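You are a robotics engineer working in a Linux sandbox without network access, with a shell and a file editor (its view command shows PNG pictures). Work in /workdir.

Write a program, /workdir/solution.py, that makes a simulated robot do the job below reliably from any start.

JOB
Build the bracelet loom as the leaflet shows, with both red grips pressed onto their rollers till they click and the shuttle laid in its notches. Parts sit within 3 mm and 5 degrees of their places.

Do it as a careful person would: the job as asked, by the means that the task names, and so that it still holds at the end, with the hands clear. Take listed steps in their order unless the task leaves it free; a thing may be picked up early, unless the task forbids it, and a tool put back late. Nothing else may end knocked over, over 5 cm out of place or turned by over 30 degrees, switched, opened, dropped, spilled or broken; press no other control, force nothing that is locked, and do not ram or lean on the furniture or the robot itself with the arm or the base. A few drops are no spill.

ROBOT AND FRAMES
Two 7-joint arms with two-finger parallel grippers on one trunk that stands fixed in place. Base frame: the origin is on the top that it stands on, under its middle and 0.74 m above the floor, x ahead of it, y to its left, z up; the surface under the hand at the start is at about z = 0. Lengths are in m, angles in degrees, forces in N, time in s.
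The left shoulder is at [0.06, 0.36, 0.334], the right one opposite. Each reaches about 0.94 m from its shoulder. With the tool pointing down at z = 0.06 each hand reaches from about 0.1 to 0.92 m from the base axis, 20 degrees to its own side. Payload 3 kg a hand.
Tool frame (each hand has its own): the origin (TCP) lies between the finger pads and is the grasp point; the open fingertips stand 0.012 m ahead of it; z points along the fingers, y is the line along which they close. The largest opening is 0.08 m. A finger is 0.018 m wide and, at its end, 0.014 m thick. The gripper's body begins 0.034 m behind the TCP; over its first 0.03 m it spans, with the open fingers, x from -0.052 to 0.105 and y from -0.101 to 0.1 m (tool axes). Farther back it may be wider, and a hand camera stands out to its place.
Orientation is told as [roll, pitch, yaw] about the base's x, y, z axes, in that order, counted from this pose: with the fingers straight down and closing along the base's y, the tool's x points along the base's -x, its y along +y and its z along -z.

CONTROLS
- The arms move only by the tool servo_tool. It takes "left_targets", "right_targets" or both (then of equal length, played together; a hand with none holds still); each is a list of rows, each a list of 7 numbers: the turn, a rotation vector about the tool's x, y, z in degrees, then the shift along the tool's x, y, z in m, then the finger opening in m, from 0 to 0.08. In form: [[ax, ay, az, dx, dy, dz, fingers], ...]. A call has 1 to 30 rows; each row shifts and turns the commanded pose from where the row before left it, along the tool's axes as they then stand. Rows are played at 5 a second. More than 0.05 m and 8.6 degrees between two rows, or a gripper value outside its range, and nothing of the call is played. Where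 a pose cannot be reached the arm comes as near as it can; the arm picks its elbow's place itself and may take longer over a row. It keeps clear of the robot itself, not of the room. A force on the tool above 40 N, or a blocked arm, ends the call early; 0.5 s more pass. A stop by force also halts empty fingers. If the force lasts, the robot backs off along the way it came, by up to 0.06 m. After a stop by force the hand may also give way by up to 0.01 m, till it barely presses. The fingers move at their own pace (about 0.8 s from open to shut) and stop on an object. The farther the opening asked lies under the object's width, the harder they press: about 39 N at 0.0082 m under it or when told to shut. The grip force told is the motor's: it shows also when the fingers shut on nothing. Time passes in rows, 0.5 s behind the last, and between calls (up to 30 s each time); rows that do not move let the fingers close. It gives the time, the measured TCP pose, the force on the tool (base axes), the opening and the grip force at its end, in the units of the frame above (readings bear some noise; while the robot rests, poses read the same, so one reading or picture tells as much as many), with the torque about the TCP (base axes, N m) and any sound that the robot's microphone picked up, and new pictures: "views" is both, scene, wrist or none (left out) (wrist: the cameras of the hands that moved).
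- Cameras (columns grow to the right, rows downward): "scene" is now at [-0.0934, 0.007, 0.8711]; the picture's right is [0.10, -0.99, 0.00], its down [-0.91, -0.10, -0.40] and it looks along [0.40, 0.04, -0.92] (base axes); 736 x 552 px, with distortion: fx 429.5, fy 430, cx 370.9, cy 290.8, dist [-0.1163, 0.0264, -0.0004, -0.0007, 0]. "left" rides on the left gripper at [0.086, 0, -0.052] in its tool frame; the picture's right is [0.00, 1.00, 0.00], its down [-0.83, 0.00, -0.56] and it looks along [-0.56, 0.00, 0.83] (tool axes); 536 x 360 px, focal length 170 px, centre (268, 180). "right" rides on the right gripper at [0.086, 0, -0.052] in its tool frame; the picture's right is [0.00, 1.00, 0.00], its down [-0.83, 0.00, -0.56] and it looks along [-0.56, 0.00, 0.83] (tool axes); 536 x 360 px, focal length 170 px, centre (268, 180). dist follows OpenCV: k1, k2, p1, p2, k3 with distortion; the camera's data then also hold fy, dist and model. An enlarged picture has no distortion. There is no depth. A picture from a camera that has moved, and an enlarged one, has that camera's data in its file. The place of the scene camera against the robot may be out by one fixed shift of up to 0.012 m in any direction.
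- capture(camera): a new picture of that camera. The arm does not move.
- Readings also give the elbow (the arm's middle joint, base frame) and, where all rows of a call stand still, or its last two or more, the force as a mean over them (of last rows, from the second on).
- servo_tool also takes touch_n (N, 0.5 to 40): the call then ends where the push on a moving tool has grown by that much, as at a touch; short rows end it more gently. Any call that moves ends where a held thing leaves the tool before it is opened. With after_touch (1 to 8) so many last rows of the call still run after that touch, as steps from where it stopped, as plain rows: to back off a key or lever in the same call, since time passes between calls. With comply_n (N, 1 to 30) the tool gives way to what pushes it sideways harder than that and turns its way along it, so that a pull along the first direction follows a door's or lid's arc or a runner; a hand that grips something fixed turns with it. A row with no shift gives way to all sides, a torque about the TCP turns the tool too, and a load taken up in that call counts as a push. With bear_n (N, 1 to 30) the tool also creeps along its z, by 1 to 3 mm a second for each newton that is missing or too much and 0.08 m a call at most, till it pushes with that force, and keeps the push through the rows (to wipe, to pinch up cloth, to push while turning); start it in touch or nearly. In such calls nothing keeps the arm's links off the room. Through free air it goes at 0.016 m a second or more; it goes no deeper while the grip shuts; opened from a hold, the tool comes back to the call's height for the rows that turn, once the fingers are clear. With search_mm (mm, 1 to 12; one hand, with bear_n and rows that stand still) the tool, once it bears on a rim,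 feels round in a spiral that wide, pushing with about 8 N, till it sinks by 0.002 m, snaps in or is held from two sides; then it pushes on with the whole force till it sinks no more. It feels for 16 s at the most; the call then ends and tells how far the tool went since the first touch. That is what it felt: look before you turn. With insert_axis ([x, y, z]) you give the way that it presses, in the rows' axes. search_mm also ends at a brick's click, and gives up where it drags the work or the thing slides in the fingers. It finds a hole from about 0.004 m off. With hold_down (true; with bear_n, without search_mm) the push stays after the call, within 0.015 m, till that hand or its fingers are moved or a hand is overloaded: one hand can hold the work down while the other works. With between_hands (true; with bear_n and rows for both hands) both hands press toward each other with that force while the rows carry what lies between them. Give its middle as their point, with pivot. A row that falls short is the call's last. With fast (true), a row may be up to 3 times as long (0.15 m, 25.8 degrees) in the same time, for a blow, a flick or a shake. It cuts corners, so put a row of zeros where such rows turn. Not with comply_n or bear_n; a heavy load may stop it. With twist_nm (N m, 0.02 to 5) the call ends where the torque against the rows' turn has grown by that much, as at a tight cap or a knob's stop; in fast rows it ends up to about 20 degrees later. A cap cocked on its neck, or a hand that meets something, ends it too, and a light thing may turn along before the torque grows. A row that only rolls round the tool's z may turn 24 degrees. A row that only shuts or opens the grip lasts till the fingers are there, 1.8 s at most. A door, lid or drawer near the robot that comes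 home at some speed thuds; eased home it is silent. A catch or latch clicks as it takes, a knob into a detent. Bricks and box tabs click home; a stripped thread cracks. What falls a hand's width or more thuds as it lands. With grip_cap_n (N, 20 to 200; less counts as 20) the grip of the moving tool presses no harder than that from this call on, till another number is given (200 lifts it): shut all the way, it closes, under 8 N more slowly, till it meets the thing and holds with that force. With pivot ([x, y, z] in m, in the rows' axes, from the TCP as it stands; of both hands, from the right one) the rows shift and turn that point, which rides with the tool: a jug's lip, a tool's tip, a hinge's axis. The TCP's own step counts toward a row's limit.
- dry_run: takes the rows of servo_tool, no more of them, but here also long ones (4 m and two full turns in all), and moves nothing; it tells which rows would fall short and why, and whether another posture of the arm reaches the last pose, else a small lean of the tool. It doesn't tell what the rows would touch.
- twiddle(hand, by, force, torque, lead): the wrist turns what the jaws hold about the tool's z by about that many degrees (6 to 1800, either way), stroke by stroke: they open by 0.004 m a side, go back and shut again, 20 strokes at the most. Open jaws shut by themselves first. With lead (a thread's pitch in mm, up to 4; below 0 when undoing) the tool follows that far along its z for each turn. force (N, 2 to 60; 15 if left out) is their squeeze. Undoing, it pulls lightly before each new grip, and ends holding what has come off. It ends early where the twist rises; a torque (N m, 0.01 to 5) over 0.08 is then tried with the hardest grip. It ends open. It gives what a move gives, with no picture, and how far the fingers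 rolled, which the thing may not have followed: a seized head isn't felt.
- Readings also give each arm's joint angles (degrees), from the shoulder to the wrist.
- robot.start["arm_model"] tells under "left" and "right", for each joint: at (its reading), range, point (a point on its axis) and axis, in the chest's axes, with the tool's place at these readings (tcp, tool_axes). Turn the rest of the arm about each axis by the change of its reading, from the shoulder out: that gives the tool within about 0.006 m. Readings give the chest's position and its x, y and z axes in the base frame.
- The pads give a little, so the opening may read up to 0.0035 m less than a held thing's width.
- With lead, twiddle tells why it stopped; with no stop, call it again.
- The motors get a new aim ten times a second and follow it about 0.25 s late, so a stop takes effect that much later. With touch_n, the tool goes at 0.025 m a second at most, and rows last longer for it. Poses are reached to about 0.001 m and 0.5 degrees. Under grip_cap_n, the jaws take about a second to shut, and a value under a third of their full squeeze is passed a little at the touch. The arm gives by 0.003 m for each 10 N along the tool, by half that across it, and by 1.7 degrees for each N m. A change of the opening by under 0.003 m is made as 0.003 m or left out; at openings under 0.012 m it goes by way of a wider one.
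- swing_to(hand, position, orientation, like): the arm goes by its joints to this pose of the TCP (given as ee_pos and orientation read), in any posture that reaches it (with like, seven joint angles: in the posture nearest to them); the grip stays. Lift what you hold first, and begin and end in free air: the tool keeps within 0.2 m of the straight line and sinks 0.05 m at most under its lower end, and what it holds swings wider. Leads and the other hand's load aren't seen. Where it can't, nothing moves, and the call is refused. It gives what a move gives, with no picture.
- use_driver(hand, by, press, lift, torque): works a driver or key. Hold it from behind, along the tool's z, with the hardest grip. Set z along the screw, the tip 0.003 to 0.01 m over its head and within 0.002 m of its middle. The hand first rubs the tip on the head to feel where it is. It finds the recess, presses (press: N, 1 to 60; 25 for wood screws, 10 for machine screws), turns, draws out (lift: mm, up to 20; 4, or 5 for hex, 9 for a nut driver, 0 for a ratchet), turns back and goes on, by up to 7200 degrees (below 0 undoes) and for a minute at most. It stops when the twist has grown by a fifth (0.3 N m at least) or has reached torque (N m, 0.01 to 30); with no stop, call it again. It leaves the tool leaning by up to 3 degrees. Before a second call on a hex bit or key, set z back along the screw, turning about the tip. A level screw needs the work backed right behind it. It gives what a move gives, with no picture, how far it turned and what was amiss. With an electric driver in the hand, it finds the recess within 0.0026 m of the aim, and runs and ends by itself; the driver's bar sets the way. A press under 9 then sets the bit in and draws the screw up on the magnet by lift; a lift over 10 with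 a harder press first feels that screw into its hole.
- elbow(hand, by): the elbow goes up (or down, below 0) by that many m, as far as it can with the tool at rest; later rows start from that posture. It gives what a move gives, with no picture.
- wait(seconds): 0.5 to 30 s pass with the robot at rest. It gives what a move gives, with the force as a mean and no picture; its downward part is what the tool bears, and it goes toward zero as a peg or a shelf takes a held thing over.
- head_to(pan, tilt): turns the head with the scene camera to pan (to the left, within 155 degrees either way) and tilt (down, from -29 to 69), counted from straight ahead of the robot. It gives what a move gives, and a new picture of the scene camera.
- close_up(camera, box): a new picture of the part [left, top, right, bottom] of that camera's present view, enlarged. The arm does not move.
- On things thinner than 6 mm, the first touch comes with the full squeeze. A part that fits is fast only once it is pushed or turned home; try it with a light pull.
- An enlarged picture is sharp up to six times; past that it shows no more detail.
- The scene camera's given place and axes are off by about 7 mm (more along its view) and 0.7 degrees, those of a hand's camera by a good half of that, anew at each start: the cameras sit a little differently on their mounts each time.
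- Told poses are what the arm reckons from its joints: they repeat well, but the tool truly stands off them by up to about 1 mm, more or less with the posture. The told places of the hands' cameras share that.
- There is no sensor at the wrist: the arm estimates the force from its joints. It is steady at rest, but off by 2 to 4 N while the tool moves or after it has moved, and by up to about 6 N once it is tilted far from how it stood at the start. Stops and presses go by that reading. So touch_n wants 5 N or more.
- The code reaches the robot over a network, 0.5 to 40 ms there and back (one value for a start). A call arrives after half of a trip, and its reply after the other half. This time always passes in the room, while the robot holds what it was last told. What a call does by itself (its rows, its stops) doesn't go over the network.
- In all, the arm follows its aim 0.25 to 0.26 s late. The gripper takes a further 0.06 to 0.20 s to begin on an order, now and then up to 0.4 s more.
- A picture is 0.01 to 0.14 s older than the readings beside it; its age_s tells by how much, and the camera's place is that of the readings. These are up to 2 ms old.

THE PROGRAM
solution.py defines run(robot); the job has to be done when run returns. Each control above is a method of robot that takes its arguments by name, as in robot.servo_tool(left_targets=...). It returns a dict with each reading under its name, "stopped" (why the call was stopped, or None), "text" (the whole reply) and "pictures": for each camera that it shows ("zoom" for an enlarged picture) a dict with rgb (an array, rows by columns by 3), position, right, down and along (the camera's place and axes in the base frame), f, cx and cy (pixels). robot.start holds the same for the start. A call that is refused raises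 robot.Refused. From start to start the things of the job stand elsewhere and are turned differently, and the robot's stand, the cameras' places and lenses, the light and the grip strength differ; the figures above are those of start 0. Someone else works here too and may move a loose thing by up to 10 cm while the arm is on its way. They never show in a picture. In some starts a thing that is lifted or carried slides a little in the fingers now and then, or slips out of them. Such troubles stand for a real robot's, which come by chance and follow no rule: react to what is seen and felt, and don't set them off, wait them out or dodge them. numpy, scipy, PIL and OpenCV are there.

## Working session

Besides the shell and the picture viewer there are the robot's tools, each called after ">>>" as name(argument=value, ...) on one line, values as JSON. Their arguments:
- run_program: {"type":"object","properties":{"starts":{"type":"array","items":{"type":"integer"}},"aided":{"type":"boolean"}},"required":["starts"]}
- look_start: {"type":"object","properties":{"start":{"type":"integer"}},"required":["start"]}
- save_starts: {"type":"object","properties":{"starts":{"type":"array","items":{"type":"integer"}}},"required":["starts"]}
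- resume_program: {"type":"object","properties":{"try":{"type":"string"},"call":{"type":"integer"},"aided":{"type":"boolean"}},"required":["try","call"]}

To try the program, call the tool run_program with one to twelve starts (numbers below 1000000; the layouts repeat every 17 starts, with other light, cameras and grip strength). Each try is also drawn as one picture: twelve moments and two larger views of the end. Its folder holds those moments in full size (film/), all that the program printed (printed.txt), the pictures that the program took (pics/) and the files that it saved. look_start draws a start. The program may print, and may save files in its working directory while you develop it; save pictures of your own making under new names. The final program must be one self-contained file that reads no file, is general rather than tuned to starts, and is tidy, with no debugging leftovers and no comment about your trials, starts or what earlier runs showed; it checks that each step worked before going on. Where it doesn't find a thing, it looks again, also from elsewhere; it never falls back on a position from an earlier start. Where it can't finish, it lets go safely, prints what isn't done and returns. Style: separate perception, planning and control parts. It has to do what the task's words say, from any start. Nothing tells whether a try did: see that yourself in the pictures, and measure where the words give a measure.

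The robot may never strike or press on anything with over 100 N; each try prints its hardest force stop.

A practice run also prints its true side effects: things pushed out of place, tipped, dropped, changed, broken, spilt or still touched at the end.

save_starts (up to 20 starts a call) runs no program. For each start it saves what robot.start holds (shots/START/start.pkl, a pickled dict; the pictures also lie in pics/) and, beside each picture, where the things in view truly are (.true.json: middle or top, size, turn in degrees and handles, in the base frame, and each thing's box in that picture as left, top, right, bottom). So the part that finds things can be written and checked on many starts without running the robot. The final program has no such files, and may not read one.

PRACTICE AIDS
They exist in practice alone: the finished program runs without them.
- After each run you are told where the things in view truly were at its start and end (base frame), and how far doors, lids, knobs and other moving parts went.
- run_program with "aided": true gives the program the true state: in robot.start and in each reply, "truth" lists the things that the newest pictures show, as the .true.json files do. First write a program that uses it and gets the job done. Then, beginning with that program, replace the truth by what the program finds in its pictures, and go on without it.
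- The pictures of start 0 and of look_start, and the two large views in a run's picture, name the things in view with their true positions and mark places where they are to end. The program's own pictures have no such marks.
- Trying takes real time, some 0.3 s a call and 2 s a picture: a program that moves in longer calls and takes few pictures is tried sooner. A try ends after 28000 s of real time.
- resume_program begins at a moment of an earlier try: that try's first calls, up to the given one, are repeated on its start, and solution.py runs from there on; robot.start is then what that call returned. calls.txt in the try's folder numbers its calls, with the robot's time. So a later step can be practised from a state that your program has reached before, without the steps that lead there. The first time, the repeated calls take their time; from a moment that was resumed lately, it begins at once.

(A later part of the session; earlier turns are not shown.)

>>> run_program(starts=[0,1,2,4,5,7,9,14], aided=true)

```text
start 0: the program ran to its end; ended at 400 s after 288 calls; force stops 3, the hardest at 46 N; side effects: loom roller is still touched; loom knob is still touched; picture: runs/021_start0/film.png
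truly, at the start (base frame, m): loom base middle [0.225, 0.032, 0.011], turned 176.0 degrees; loom side middle [0.391, 0.31, 0.04], turned -69.0 degrees; warp roller middle [0.326, -0.308, 0.013], turned -105.0 degrees; warp comb middle [0.323, -0.193, 0.022], turned -78.0 degrees; loom side middle [0.451, 0.333, 0.04], turned -69.0 degrees; warp roller middle [0.369, -0.399, 0.013], turned -98.0 degrees; warp comb middle [0.372, -0.183, 0.022], turned -78.0 degrees; heddle middle [0.426, -0.171, 0.042], turned -78.0 degrees; shuttle middle [0.075, 0.21, 0.009], turned -38.0 degrees; roller grip middle [0.247, -0.089, 0.011], turned -89.0 degrees; roller grip middle [0.149, -0.113, 0.011], turned 160.0 degrees; leaflet middle [0.634, 0.05, 0.133], turned -90.0 degrees; parts rest middle [0.421, 0.321, 0.014], turned -69.0 degrees; parts rest middle [0.374, -0.182, 0.009], turned -78.0 degrees
truly, at the end (base frame, m): loom base middle [0.227, 0.033, 0.011], turned 176.0 degrees; loom side middle [0.23, 0.078, 0.044], turned 176.0 degrees; warp roller middle [0.334, 0.07, 0.091], turned 180.0 degrees; warp comb middle [0.323, -0.193, 0.022], turned -78.0 degrees; loom side middle [0.224, -0.012, 0.044], turned 176.0 degrees; warp roller middle [0.122, 0.047, 0.057], turned 176.0 degrees; warp comb middle [0.372, -0.183, 0.022], turned -78.0 degrees; heddle middle [0.426, -0.171, 0.042], turned -78.0 degrees; shuttle middle [0.075, 0.21, 0.009], turned -38.0 degrees; roller grip middle [0.247, -0.089, 0.011], turned -89.0 degrees; roller grip middle [0.339, 0.126, 0.078], turned -142.0 degrees; leaflet middle [0.634, 0.05, 0.133], turned -90.0 degrees; parts rest middle [0.42, 0.321, 0.014], turned -69.0 degrees; parts rest middle [0.374, -0.182, 0.009], turned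 -78.0 degrees
Setback: the left grip does not sit right
Setback: the right hand was stopped: stopped in row 2 (right hand): the force on the tool passed its limit at 46 N (the readings are from after the stop); the commanded pose is now the measured one
Setback: the right hand was stopped: out of reach
Setback: the right hand was stopped: out of reach
Setback: the right hand was stopped: stopped in row 4 (right hand): the force on the tool passed its limit at 40 N (the readings are from after the stop); the commanded pose is now the measured one
Not done: left grip, right grip, left comb, right comb, heddle, shuttle

start 1: the program ran to its end; ended at 409 s after 296 calls; force stops 4, the hardest at 45 N; side effects: loom knob is still touched; loom roller is still touched; picture: runs/021_start1/film.png
truly, at the start (base frame, m): loom base middle [0.346, -0.077, 0.011], turned -94.0 degrees; loom side middle [0.421, 0.219, 0.04], turned -94.0 degrees; warp roller middle [0.302, -0.42, 0.013], turned -82.0 degrees; warp comb middle [0.342, -0.301, 0.022], turned -92.0 degrees; loom side middle [0.486, 0.215, 0.04], turned -94.0 degrees; warp roller middle [0.507, -0.443, 0.013], turned -97.0 degrees; warp comb middle [0.392, -0.303, 0.022], turned -92.0 degrees; heddle middle [0.447, -0.305, 0.042], turned -92.0 degrees; shuttle middle [0.206, 0.253, 0.009], turned 84.0 degrees; roller grip middle [0.419, -0.524, 0.011], turned -82.0 degrees; roller grip middle [0.223, -0.103, 0.011], turned 77.0 degrees; leaflet middle [0.614, -0.157, 0.133], turned -87.0 degrees; parts rest middle [0.394, -0.303, 0.009], turned -92.0 degrees; parts rest middle [0.453, 0.217, 0.014], turned -94.0 degrees
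truly, at the end (base frame, m): loom base middle [0.346, -0.077, 0.011], turned -94.0 degrees; loom side middle [0.302, -0.074, 0.044], turned 86.0 degrees; warp roller middle [0.359, 0.027, 0.057], turned 86.0 degrees; warp comb middle [0.342, -0.301, 0.022], turned -92.0 degrees; loom side middle [0.391, -0.08, 0.044], turned 86.0 degrees; warp roller middle [0.394, 0.026, 0.093], turned 82.0 degrees; warp comb middle [0.392, -0.303, 0.022], turned -92.0 degrees; heddle middle [0.447, -0.305, 0.042], turned -92.0 degrees; shuttle middle [0.206, 0.253, 0.009], turned 84.0 degrees; roller grip middle [0.452, 0.018, 0.074], turned 66.0 degrees; roller grip middle [0.223, -0.103, 0.011], turned 77.0 degrees; parts rest middle [0.453, 0.217, 0.014], turned -93.0 degrees; leaflet middle [0.614, -0.157, 0.133], turned -87.0 degrees; parts rest middle [0.394, -0.303, 0.009], turned -92.0 degrees
Setback: the left grip does not sit right
Setback: the left hand was stopped: stopped in row 4 (left hand): the force on the tool passed its limit at 40 N (the readings are from after the stop); the commanded pose is now the measured one
Setback: the left hand was stopped: stopped in row 5 (left hand): the force on the tool passed its limit at 45 N (the readings are from after the stop); the commanded pose is now the measured one
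Setback: the left hand was stopped: stopped in row 5 (left hand): the force on the tool passed its limit at 42 N (the readings are from after the stop); the commanded pose is now the measured one
Setback: the left hand was stopped: stopped in row 5 (left hand): the force on the tool passed its limit at 44 N (the readings are from after the stop); the commanded pose is now the measured one
Not done: left grip, right grip, left comb, right comb, heddle, shuttle

start 2: the program ran to its end; ended at 876 s after 634 calls; force stops 0; side effects: none; picture: runs/021_start2/film.png
truly, at the start (base frame, m): loom base middle [0.311, 0.144, 0.011], turned 173.0 degrees; loom side middle [0.413, 0.439, 0.04], turned -100.0 degrees; warp roller middle [0.273, -0.238, 0.013], turned -91.0 degrees; warp comb middle [0.38, -0.12, 0.022], turned -100.0 degrees; loom side middle [0.477, 0.428, 0.04], turned -100.0 degrees; warp roller middle [0.411, -0.299, 0.013], turned -114.0 degrees; warp comb middle [0.43, -0.128, 0.022], turned -100.0 degrees; heddle middle [0.484, -0.137, 0.042], turned -100.0 degrees; shuttle middle [0.263, 0.34, 0.009], turned 38.0 degrees; roller grip middle [0.197, -0.045, 0.011], turned 17.0 degrees; roller grip middle [0.319, 0.018, 0.011], turned -22.0 degrees; leaflet middle [0.634, 0.15, 0.133], turned -90.0 degrees; parts rest middle [0.445, 0.434, 0.014], turned -100.0 degrees; parts rest middle [0.432, -0.129, 0.009], turned -100.0 degrees
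truly, at the end (base frame, m): loom base middle [0.308, 0.145, 0.011], turned 173.0 degrees; loom side middle [0.302, 0.1, 0.044], turned -7.0 degrees; warp roller middle [0.411, 0.124, 0.057], turned -7.0 degrees; warp comb middle [0.372, 0.137, 0.074], turned -97.0 degrees; loom side middle [0.313, 0.189, 0.044], turned -7.0 degrees; warp roller middle [0.203, 0.151, 0.057], turned -7.0 degrees; warp comb middle [0.243, 0.153, 0.074], turned -97.0 degrees; heddle middle [0.484, -0.138, 0.042], turned -100.0 degrees; shuttle middle [0.263, 0.34, 0.009], turned 38.0 degrees; roller grip middle [0.404, 0.068, 0.057], turned 173.0 degrees; roller grip middle [0.196, 0.095, 0.057], turned 173.0 degrees; leaflet middle [0.634, 0.15, 0.133], turned -90.0 degrees; parts rest middle [0.432, -0.129, 0.009], turned -100.0 degrees; parts rest middle [0.445, 0.434, 0.014], turned -100.0 degrees
Setback: the left comb does not sit right
Setback: the left comb does not sit right
Setback: the left comb does not sit right
Setback: the left comb does not sit right
Setback: the left comb does not sit right
Not done: left comb, heddle, shuttle

start 4: the program ran to its end; ended at 358 s after 209 calls; force stops 0; side effects: none; picture: runs/021_start4/film.png
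truly, at the start (base frame, m): loom base middle [0.212, -0.138, 0.011], turned -173.0 degrees; loom side middle [0.341, 0.204, 0.04], turned -90.0 degrees; warp roller middle [0.38, -0.419, 0.013], turned -95.0 degrees; warp comb middle [0.33, -0.312, 0.022], turned -96.0 degrees; loom side middle [0.406, 0.204, 0.04], turned -90.0 degrees; warp roller middle [0.31, -0.503, 0.013], turned -123.0 degrees; warp comb middle [0.379, -0.317, 0.022], turned -96.0 degrees; heddle middle [0.434, -0.324, 0.042], turned -96.0 degrees; shuttle middle [0.159, 0.071, 0.009], turned -119.0 degrees; roller grip middle [0.398, -0.086, 0.011], turned 97.0 degrees; roller grip middle [0.24, -0.291, 0.011], turned -142.0 degrees; leaflet middle [0.58, -0.026, 0.133], turned -89.0 degrees; parts rest middle [0.382, -0.318, 0.009], turned -96.0 degrees; parts rest middle [0.374, 0.204, 0.014], turned -90.0 degrees
truly, at the end (base frame, m): loom base middle [0.25, -0.141, 0.011], turned -154.0 degrees; loom side middle [0.231, -0.1, 0.044], turned -154.0 degrees; warp roller middle [0.38, -0.419, 0.013], turned -95.0 degrees; warp comb middle [0.33, -0.312, 0.022], turned -96.0 degrees; loom side middle [0.269, -0.182, 0.044], turned -155.0 degrees; warp roller middle [0.31, -0.503, 0.013], turned -123.0 degrees; warp comb middle [0.379, -0.317, 0.022], turned -96.0 degrees; heddle middle [0.434, -0.324, 0.042], turned -96.0 degrees; shuttle middle [0.159, 0.071, 0.009], turned -119.0 degrees; roller grip middle [0.259, 0.061, 0.011], turned -105.0 degrees; roller grip middle [0.24, -0.291, 0.011], turned -142.0 degrees; parts rest middle [0.382, -0.318, 0.009], turned -96.0 degrees; leaflet middle [0.58, -0.026, 0.133], turned -89.0 degrees
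Setback: the roller is not where it was
Setback: the roller is not where it was
Setback: the roller is not where it was
Setback: the roller is not where it was
Setback: the roller is not where it was
Not done: left roller, right roller, left grip, right grip, left comb, right comb, heddle, shuttle

start 5: the program ran to its end; ended at 636 s after 460 calls; force stops 0; side effects: none; picture: runs/021_start5/film.png
truly, at the start (base frame, m): loom base middle [0.369, 0.035, 0.011], turned -78.0 degrees; loom side middle [0.41, 0.343, 0.04], turned -97.0 degrees; warp roller middle [0.421, -0.325, 0.013], turned -87.0 degrees; warp comb middle [0.368, -0.221, 0.022], turned -86.0 degrees; loom side middle [0.475, 0.335, 0.04], turned -97.0 degrees; warp roller middle [0.405, -0.421, 0.013], turned -86.0 degrees; warp comb middle [0.418, -0.218, 0.022], turned -86.0 degrees; heddle middle [0.472, -0.214, 0.042], turned -86.0 degrees; shuttle middle [0.189, 0.043, 0.009], turned 32.0 degrees; roller grip middle [0.167, -0.203, 0.011], turned -143.0 degrees; roller grip middle [0.212, -0.312, 0.011], turned -16.0 degrees; leaflet middle [0.626, 0.046, 0.133], turned -89.0 degrees; parts rest middle [0.443, 0.339, 0.014], turned -97.0 degrees; parts rest middle [0.42, -0.218, 0.009], turned -86.0 degrees
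truly, at the end (base frame, m): loom base middle [0.369, 0.037, 0.011], turned -79.0 degrees; loom side middle [0.324, 0.029, 0.044], turned -79.0 degrees; warp roller middle [0.341, 0.139, 0.057], turned -79.0 degrees; warp comb middle [0.381, -0.026, 0.074], turned 11.0 degrees; loom side middle [0.413, 0.046, 0.044], turned -79.0 degrees; warp roller middle [0.382, -0.067, 0.057], turned -79.0 degrees; warp comb middle [0.356, 0.101, 0.074], turned -169.0 degrees; heddle middle [0.365, 0.056, 0.066], turned 11.0 degrees; shuttle middle [0.374, 0.014, 0.074], turned 10.0 degrees; roller grip middle [0.285, 0.128, 0.057], turned -79.0 degrees; roller grip middle [0.327, -0.078, 0.057], turned -79.0 degrees; parts rest middle [0.441, 0.339, 0.014], turned -97.0 degrees

start 7: the program ran to its end; ended at 1163 s after 658 calls; force stops 0; side effects: none; picture: runs/021_start7/film.png
truly, at the start (base frame, m): loom base middle [0.296, 0.09, 0.011], turned -83.0 degrees; loom side middle [0.372, 0.388, 0.04], turned -70.0 degrees; warp roller middle [0.318, -0.333, 0.013], turned -96.0 degrees; warp comb middle [0.39, -0.209, 0.022], turned -113.0 degrees; loom side middle [0.433, 0.411, 0.04], turned -70.0 degrees; warp roller middle [0.368, -0.382, 0.013], turned -90.0 degrees; warp comb middle [0.436, -0.228, 0.022], turned -113.0 degrees; heddle middle [0.486, -0.25, 0.042], turned -113.0 degrees; shuttle middle [0.219, 0.328, 0.009], turned 178.0 degrees; roller grip middle [0.442, -0.029, 0.011], turned 6.0 degrees; roller grip middle [0.251, -0.469, 0.011], turned 146.0 degrees; leaflet middle [0.615, 0.062, 0.133], turned -88.0 degrees; parts rest middle [0.438, -0.229, 0.009], turned -113.0 degrees; parts rest middle [0.403, 0.4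, 0.014], turned -70.0 degrees
truly, at the end (base frame, m): loom base middle [0.295, 0.09, 0.011], turned -83.0 degrees; loom side middle [0.34, 0.095, 0.044], turned 97.0 degrees; warp roller middle [0.313, -0.014, 0.057], turned 96.0 degrees; warp comb middle [0.39, -0.209, 0.022], turned -113.0 degrees; loom side middle [0.25, 0.084, 0.044], turned 97.0 degrees; warp roller middle [0.29, 0.194, 0.057], turned 97.0 degrees; warp comb middle [0.436, -0.228, 0.022], turned -113.0 degrees; heddle middle [0.486, -0.25, 0.042], turned -113.0 degrees; shuttle middle [0.219, 0.328, 0.009], turned 178.0 degrees; roller grip middle [0.442, -0.029, 0.011], turned 6.0 degrees; roller grip middle [0.379, -0.006, 0.053], turned -138.0 degrees; leaflet middle [0.615, 0.062, 0.133], turned -88.0 degrees; parts rest middle [0.438, -0.229, 0.009], turned -113.0 degrees; parts rest middle [0.402, 0.399, 0.014], turned -70.0 degrees
Setback: the grip is not where it was
Setback: the left grip is not in its seat
Setback: the left grip is not in its seat
Setback: the grip is not where it was
Setback: the grip is not where it was
Not done: left grip, right grip, left comb, right comb, heddle, shuttle

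start 9: the program ran to its end; ended at 218 s after 127 calls; force stops 0; side effects: none; picture: runs/021_start9/film.png
truly, at the start (base frame, m): loom base middle [0.21, -0.017, 0.011], turned 53.0 degrees; loom side middle [0.245, 0.312, 0.04], turned -87.0 degrees; warp roller middle [0.251, -0.38, 0.013], turned -89.0 degrees; warp comb middle [0.293, -0.26, 0.022], turned -72.0 degrees; loom side middle [0.31, 0.315, 0.04], turned -87.0 degrees; warp roller middle [0.439, -0.362, 0.013], turned -71.0 degrees; warp comb middle [0.341, -0.245, 0.022], turned -72.0 degrees; heddle middle [0.393, -0.228, 0.042], turned -72.0 degrees; shuttle middle [0.149, 0.237, 0.009], turned 76.0 degrees; roller grip middle [0.165, -0.301, 0.011], turned 163.0 degrees; roller grip middle [0.361, -0.499, 0.011], turned -10.0 degrees; leaflet middle [0.55, -0.037, 0.133], turned -91.0 degrees; parts rest middle [0.343, -0.244, 0.009], turned -72.0 degrees
truly, at the end (base frame, m): loom base middle [0.21, -0.017, 0.011], turned 53.0 degrees; loom side middle [0.245, 0.312, 0.04], turned -87.0 degrees; warp roller middle [0.251, -0.38, 0.013], turned -89.0 degrees; warp comb middle [0.293, -0.26, 0.022], turned -72.0 degrees; loom side middle [0.246, -0.044, 0.044], turned 53.0 degrees; warp roller middle [0.439, -0.362, 0.013], turned -71.0 degrees; warp comb middle [0.341, -0.245, 0.022], turned -72.0 degrees; heddle middle [0.393, -0.228, 0.042], turned -72.0 degrees; shuttle middle [0.149, 0.237, 0.009], turned 76.0 degrees; roller grip middle [0.165, -0.301, 0.011], turned 163.0 degrees; parts rest middle [0.277, 0.314, 0.014], turned -87.0 degrees
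Setback: the right hand was stopped: out of reach
Setback: the right hand was stopped: out of reach
Setback: the right hand was stopped: out of reach
Setback: the right hand was stopped: out of reach
Setback: the right hand was stopped: out of reach
Not done: back side, left roller, right roller, left grip, right grip, left comb, right comb, heddle, shuttle

start 14: the program ran to its end; ended at 773 s after 486 calls; force stops 0; side effects: none; picture: runs/021_start14/film.png
truly, at the start (base frame, m): loom base middle [0.293, 0.056, 0.011], turned -89.0 degrees; loom side middle [0.275, 0.373, 0.04], turned -62.0 degrees; warp roller middle [0.317, -0.324, 0.013], turned -76.0 degrees; warp comb middle [0.265, -0.189, 0.022], turned -95.0 degrees; loom side middle [0.332, 0.403, 0.04], turned -62.0 degrees; warp roller middle [0.425, -0.384, 0.013], turned -93.0 degrees; warp comb middle [0.315, -0.194, 0.022], turned -95.0 degrees; heddle middle [0.37, -0.199, 0.042], turned -95.0 degrees; shuttle middle [0.098, 0.115, 0.009], turned -54.0 degrees; roller grip middle [0.404, -0.093, 0.011], turned 97.0 degrees; roller grip middle [0.21, -0.282, 0.011], turned -46.0 degrees; leaflet middle [0.554, 0.065, 0.133], turned -94.0 degrees; parts rest middle [0.318, -0.194, 0.009], turned -95.0 degrees; parts rest middle [0.303, 0.388, 0.014], turned -62.0 degrees
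truly, at the end (base frame, m): loom base middle [0.293, 0.056, 0.011], turned -89.0 degrees; loom side middle [0.338, 0.057, 0.044], turned 91.0 degrees; warp roller middle [0.302, -0.05, 0.057], turned 91.0 degrees; warp comb middle [0.265, -0.189, 0.022], turned -95.0 degrees; loom side middle [0.248, 0.055, 0.044], turned 91.0 degrees; warp roller middle [0.297, 0.161, 0.057], turned 91.0 degrees; warp comb middle [0.315, -0.194, 0.022], turned -95.0 degrees; heddle middle [0.37, -0.199, 0.042], turned -95.0 degrees; shuttle middle [0.098, 0.115, 0.009], turned -54.0 degrees; roller grip middle [0.404, -0.093, 0.011], turned 97.0 degrees; roller grip middle [0.359, -0.049, 0.057], turned -89.0 degrees; parts rest middle [0.304, 0.388, 0.014], turned -62.0 degrees
Setback: the right arm was stopped: stopped (right hand): the held thing left the tool; the commanded pose is now the measured one
Setback: the grip is not where it was
Setback: no grip can be taken
Setback: no grip can be taken
Setback: no grip can be taken
Not done: right grip, left comb, right comb, heddle, shuttle
```

```bash
cd /workdir; ls; ls dev; wc -l dev/p*.py; cat mk.sh; cat dev/zdebug.py; cat last.sh; ls runs
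```

```text
dev
emb.py
last.sh
mk.sh
mont.py
old
pics
runs
sheet.sh
shots
solution.py
start0
ck.py
common.py
e1.py
e2.py
e3.py
e4.py
e5.py
e6.py
e7.py
e8.py
e9.py
lib0.py
offline.py
p0_geometry.py
p1_models.py
p1b_robot.py
p2_perception.py
p2b_world.py
p3_planning.py
p4_control.py
p5_job.py
t_cal.py
t_cal2.py
t_cal3.py
t_col2.py
t_colour.py
t_id.py
t_leaf.py
t_map.py
t_plan.py
t_rect.py
t_search.py
t_walk.py
zdebug.py
   170 dev/p0_geometry.py
   194 dev/p1_models.py
    98 dev/p1b_robot.py
   406 dev/p2_perception.py
   108 dev/p2b_world.py
   569 dev/p3_planning.py
   516 dev/p4_control.py
   166 dev/p5_job.py
  2227 total
#!/bin/bash
# mk.sh [extra files]: dev build
cd /workdir; cat $(python -c "import glob;print(' '.join(sorted(glob.glob('dev/p[0-9]*.py'))))") "$@" > solution.py; python -c "import ast;ast.parse(open('solution.py').read())"; wc -l solution.py


# ---- dev only ----
import pickle as _pk, time as _time, traceback as _tb
from PIL import Image as _Image
np.set_printoptions(suppress=True,linewidth=250,precision=3)
_LOG=open('log.txt','w'); _T0=_time.time(); _N=[0,0]
def log(*a): print(*a,file=_LOG,flush=True)
def tw(T): t=to_twist(T); return np.r_[t[:3]*1000,np.degrees(t[3:])].round(2)
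_call0=Rig._call
def _call(self,control,**k):
    _N[0]+=1
    try: r=_call0(self,control,**k)
    except Setback as e: log(f'  #{_N[0]}',control,'REFUSED',e); raise
    h=k.get('hand') or ('left' if 'left_targets' in k else 'right' if 'right_targets' in k else None)
    o={a:b for a,b in k.items() if not a.endswith('targets') and a not in('hand','position','orientation','like')}
    extra={a:b for a,b in r.items() if not a.startswith(('stopped','left_','right_','chest','head ','left joints','right joints')) and a not in('stopped','text','time_s','pictures','truth','taken')}
    if h and 'left_ee_pos' in r:
        log(f'  #{_N[0]} t{r["time_s"]}',control,h,len(k.get(h+'_targets',[])),o or '',r[h+'_ee_pos'],r[h+'_orientation'],'F',r[h+'_force'],'M',r[h+'_ft_torque'],'g',r[h+'_finger_gap'],'dq%.0f'%np.abs(self.joints(h)-k['like']).max() if 'like' in k else '','STOP '+r['stopped'].replace('; the commanded pose now lies on the row\'s line, as far along as the tool got','').replace('the force on the tool changed by as much as was asked','touch') if r['stopped'] else '',extra or '')
    elif extra and control!='close_up': log(f'  #{_N[0]}',control,extra)
    if r.get('truth'): self.truth=r['truth']
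    return r
Rig._call=_call
_view0=View.__init__
def _view(self,picture,camera,mount,cast,state):
    _view0(self,picture,camera,mount,cast,state); _N[1]+=1; self.id=_N[1]; self.camera=camera
    p=dict(picture); p['rgb']=cv2.imencode('.jpg',p['rgb'],[cv2.IMWRITE_JPEG_QUALITY,97,cv2.IMWRITE_JPEG_SAMPLING_FACTOR,cv2.IMWRITE_JPEG_SAMPLING_FACTOR_444])[1]
    with open('views.pkl','ab') as f: _pk.dump((self.id,p,camera,mount.local,cast,vars(state)),f)
    log(f'  #{_N[0]} view',self.id,camera)
View.__init__=_view
def overlay(view,bodies,others=(),s=1.5,reach=0.001):
    im=cv2.resize(view.image.clip(0,255).astype('u1'),None,fx=s,fy=s,interpolation=cv2.INTER_CUBIC)
    for e in visible_edges([view],bodies,others):
        e.scan(reach); o,sc=e.match(np.zeros(len(e.points)))
        for p,c,r in zip(e.pixels,sc,e.rim):
            cv2.circle(im,tuple((((p+.5)*s-.5)*4).round().astype(int).tolist()),2,((0,255,0) if r else (0,255,255)) if c>(.25 if r else .12) else (255,0,0) if r else (255,128,0),-1,cv2.LINE_AA,2)
    return im
def show(views,bodies,world):
    for v in views: _Image.fromarray(overlay(v,bodies,world.bodies())).save(f'o{v.id:03d}.jpg',quality=90)
def checkpoint(b):
    w=b.world; name=lambda p: None if p.parent is None else 'base' if p.parent is w.base else p.parent.parent
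    d=dict(base=w.base.local,site=vars(b.site),widths=w.widths,parts=[(p.kind.name,p.local,name(p),p.seat and p.seat.name,p.clicked) for p in w.parts],rests=[(r.shape is SIDE.rest,r.local) for r in w.rests],leaf=w.furniture[0].local,
      holds={h:f.local for h,f in w.holds.items()},mounts={c:m.local for c,m in b.eyes.mounts.items()},casts=b.eyes.casts,aims=b.rig.aims,fa=b.rig.finger_aims,
      pics={c:dict(p,rgb=np.broadcast_to(np.uint8(0),p['rgb'].shape[:2]+(0,))) for c,p in b.eyes.pictures.items()},n=_N[0])
    _pk.dump(d,open(f'ck{_N[0]}.pkl','wb')); log('CHECKPOINT',_N[0],'cpu',round(_time.process_time()))
def restore(b,d):
    w=b.world; K={k.name:k for k,_ in KIT}; w.base=Body(BASE.shape,d['base']); w.furniture=[Body(LEAFLET.shape,d['leaf'])]
    w.parts=[Part(K[k],T,None if p is None else w.base if p=='base' else w.holds[p]) for k,T,p,*_ in d['parts']]
    for p,r in zip(w.parts,d['parts']): p.seat=next((s for s in SEATS if s.name==r[3]),None); p.clicked=r[4]
    b.site=Site(**d['site']); w.widths=d['widths']
    w.rests=[Body(SIDE.rest if s else COMB.rest,T) for s,T in d['rests']]
    for h in HANDS: w.holds[h].local=d['holds'][h]
    b.eyes.mounts={c:Correction() for c in d['mounts']}
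    for c in d['mounts']: b.eyes.mounts[c].local=d['mounts'][c]
    b.eyes.casts=d['casts']; b.eyes.pictures=d['pics']; b.rig.aims=d['aims']; b.rig.finger_aims=d['fa']; _N[0]=d['n']
#END
_look0=Lookout.__init__
def _look(self,rig,arms,world):
    if 'CK' in globals(): self.rig,self.arms,self.world=rig,arms,world
    else: _look0(self,rig,arms,world)
Lookout.__init__=_look
_init0=Builder.__init__
def _init(self,robot):
    _init0(self,robot)
    if 'CK' in globals():
        restore(self,CK); r=self.arms.rise; self.arms.rise=lambda h,z: z<.3 and r(h,z)
Builder.__init__=_init
#!/bin/bash
# last.sh [run]: short log of a run
R=${1:-$(ls -d /workdir/runs/* | tail -1)}
grep -E "^[^ ]|STOP|REFUSED|\} *$" $R/log.txt | sed 's/np.float64//g' | cut -c1-${W:-260}
002_start8
003_start0
004_start0
005_start0
006_start0
007_start18
007_start20
007_start21
007_start25
007_start26
007_start29
007_start30
007_start31
008_start20
009_start20
010_start20
011_start20
012_start0
012_start1
012_start2
012_start3
012_start5
012_start8
013_start20
014_start20
015_start20
016_start20
017_start20
018_start20
019_start20
020_start20
021_start0
021_start1
021_start14
021_start2
021_start4
021_start5
021_start7
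021_start9
```

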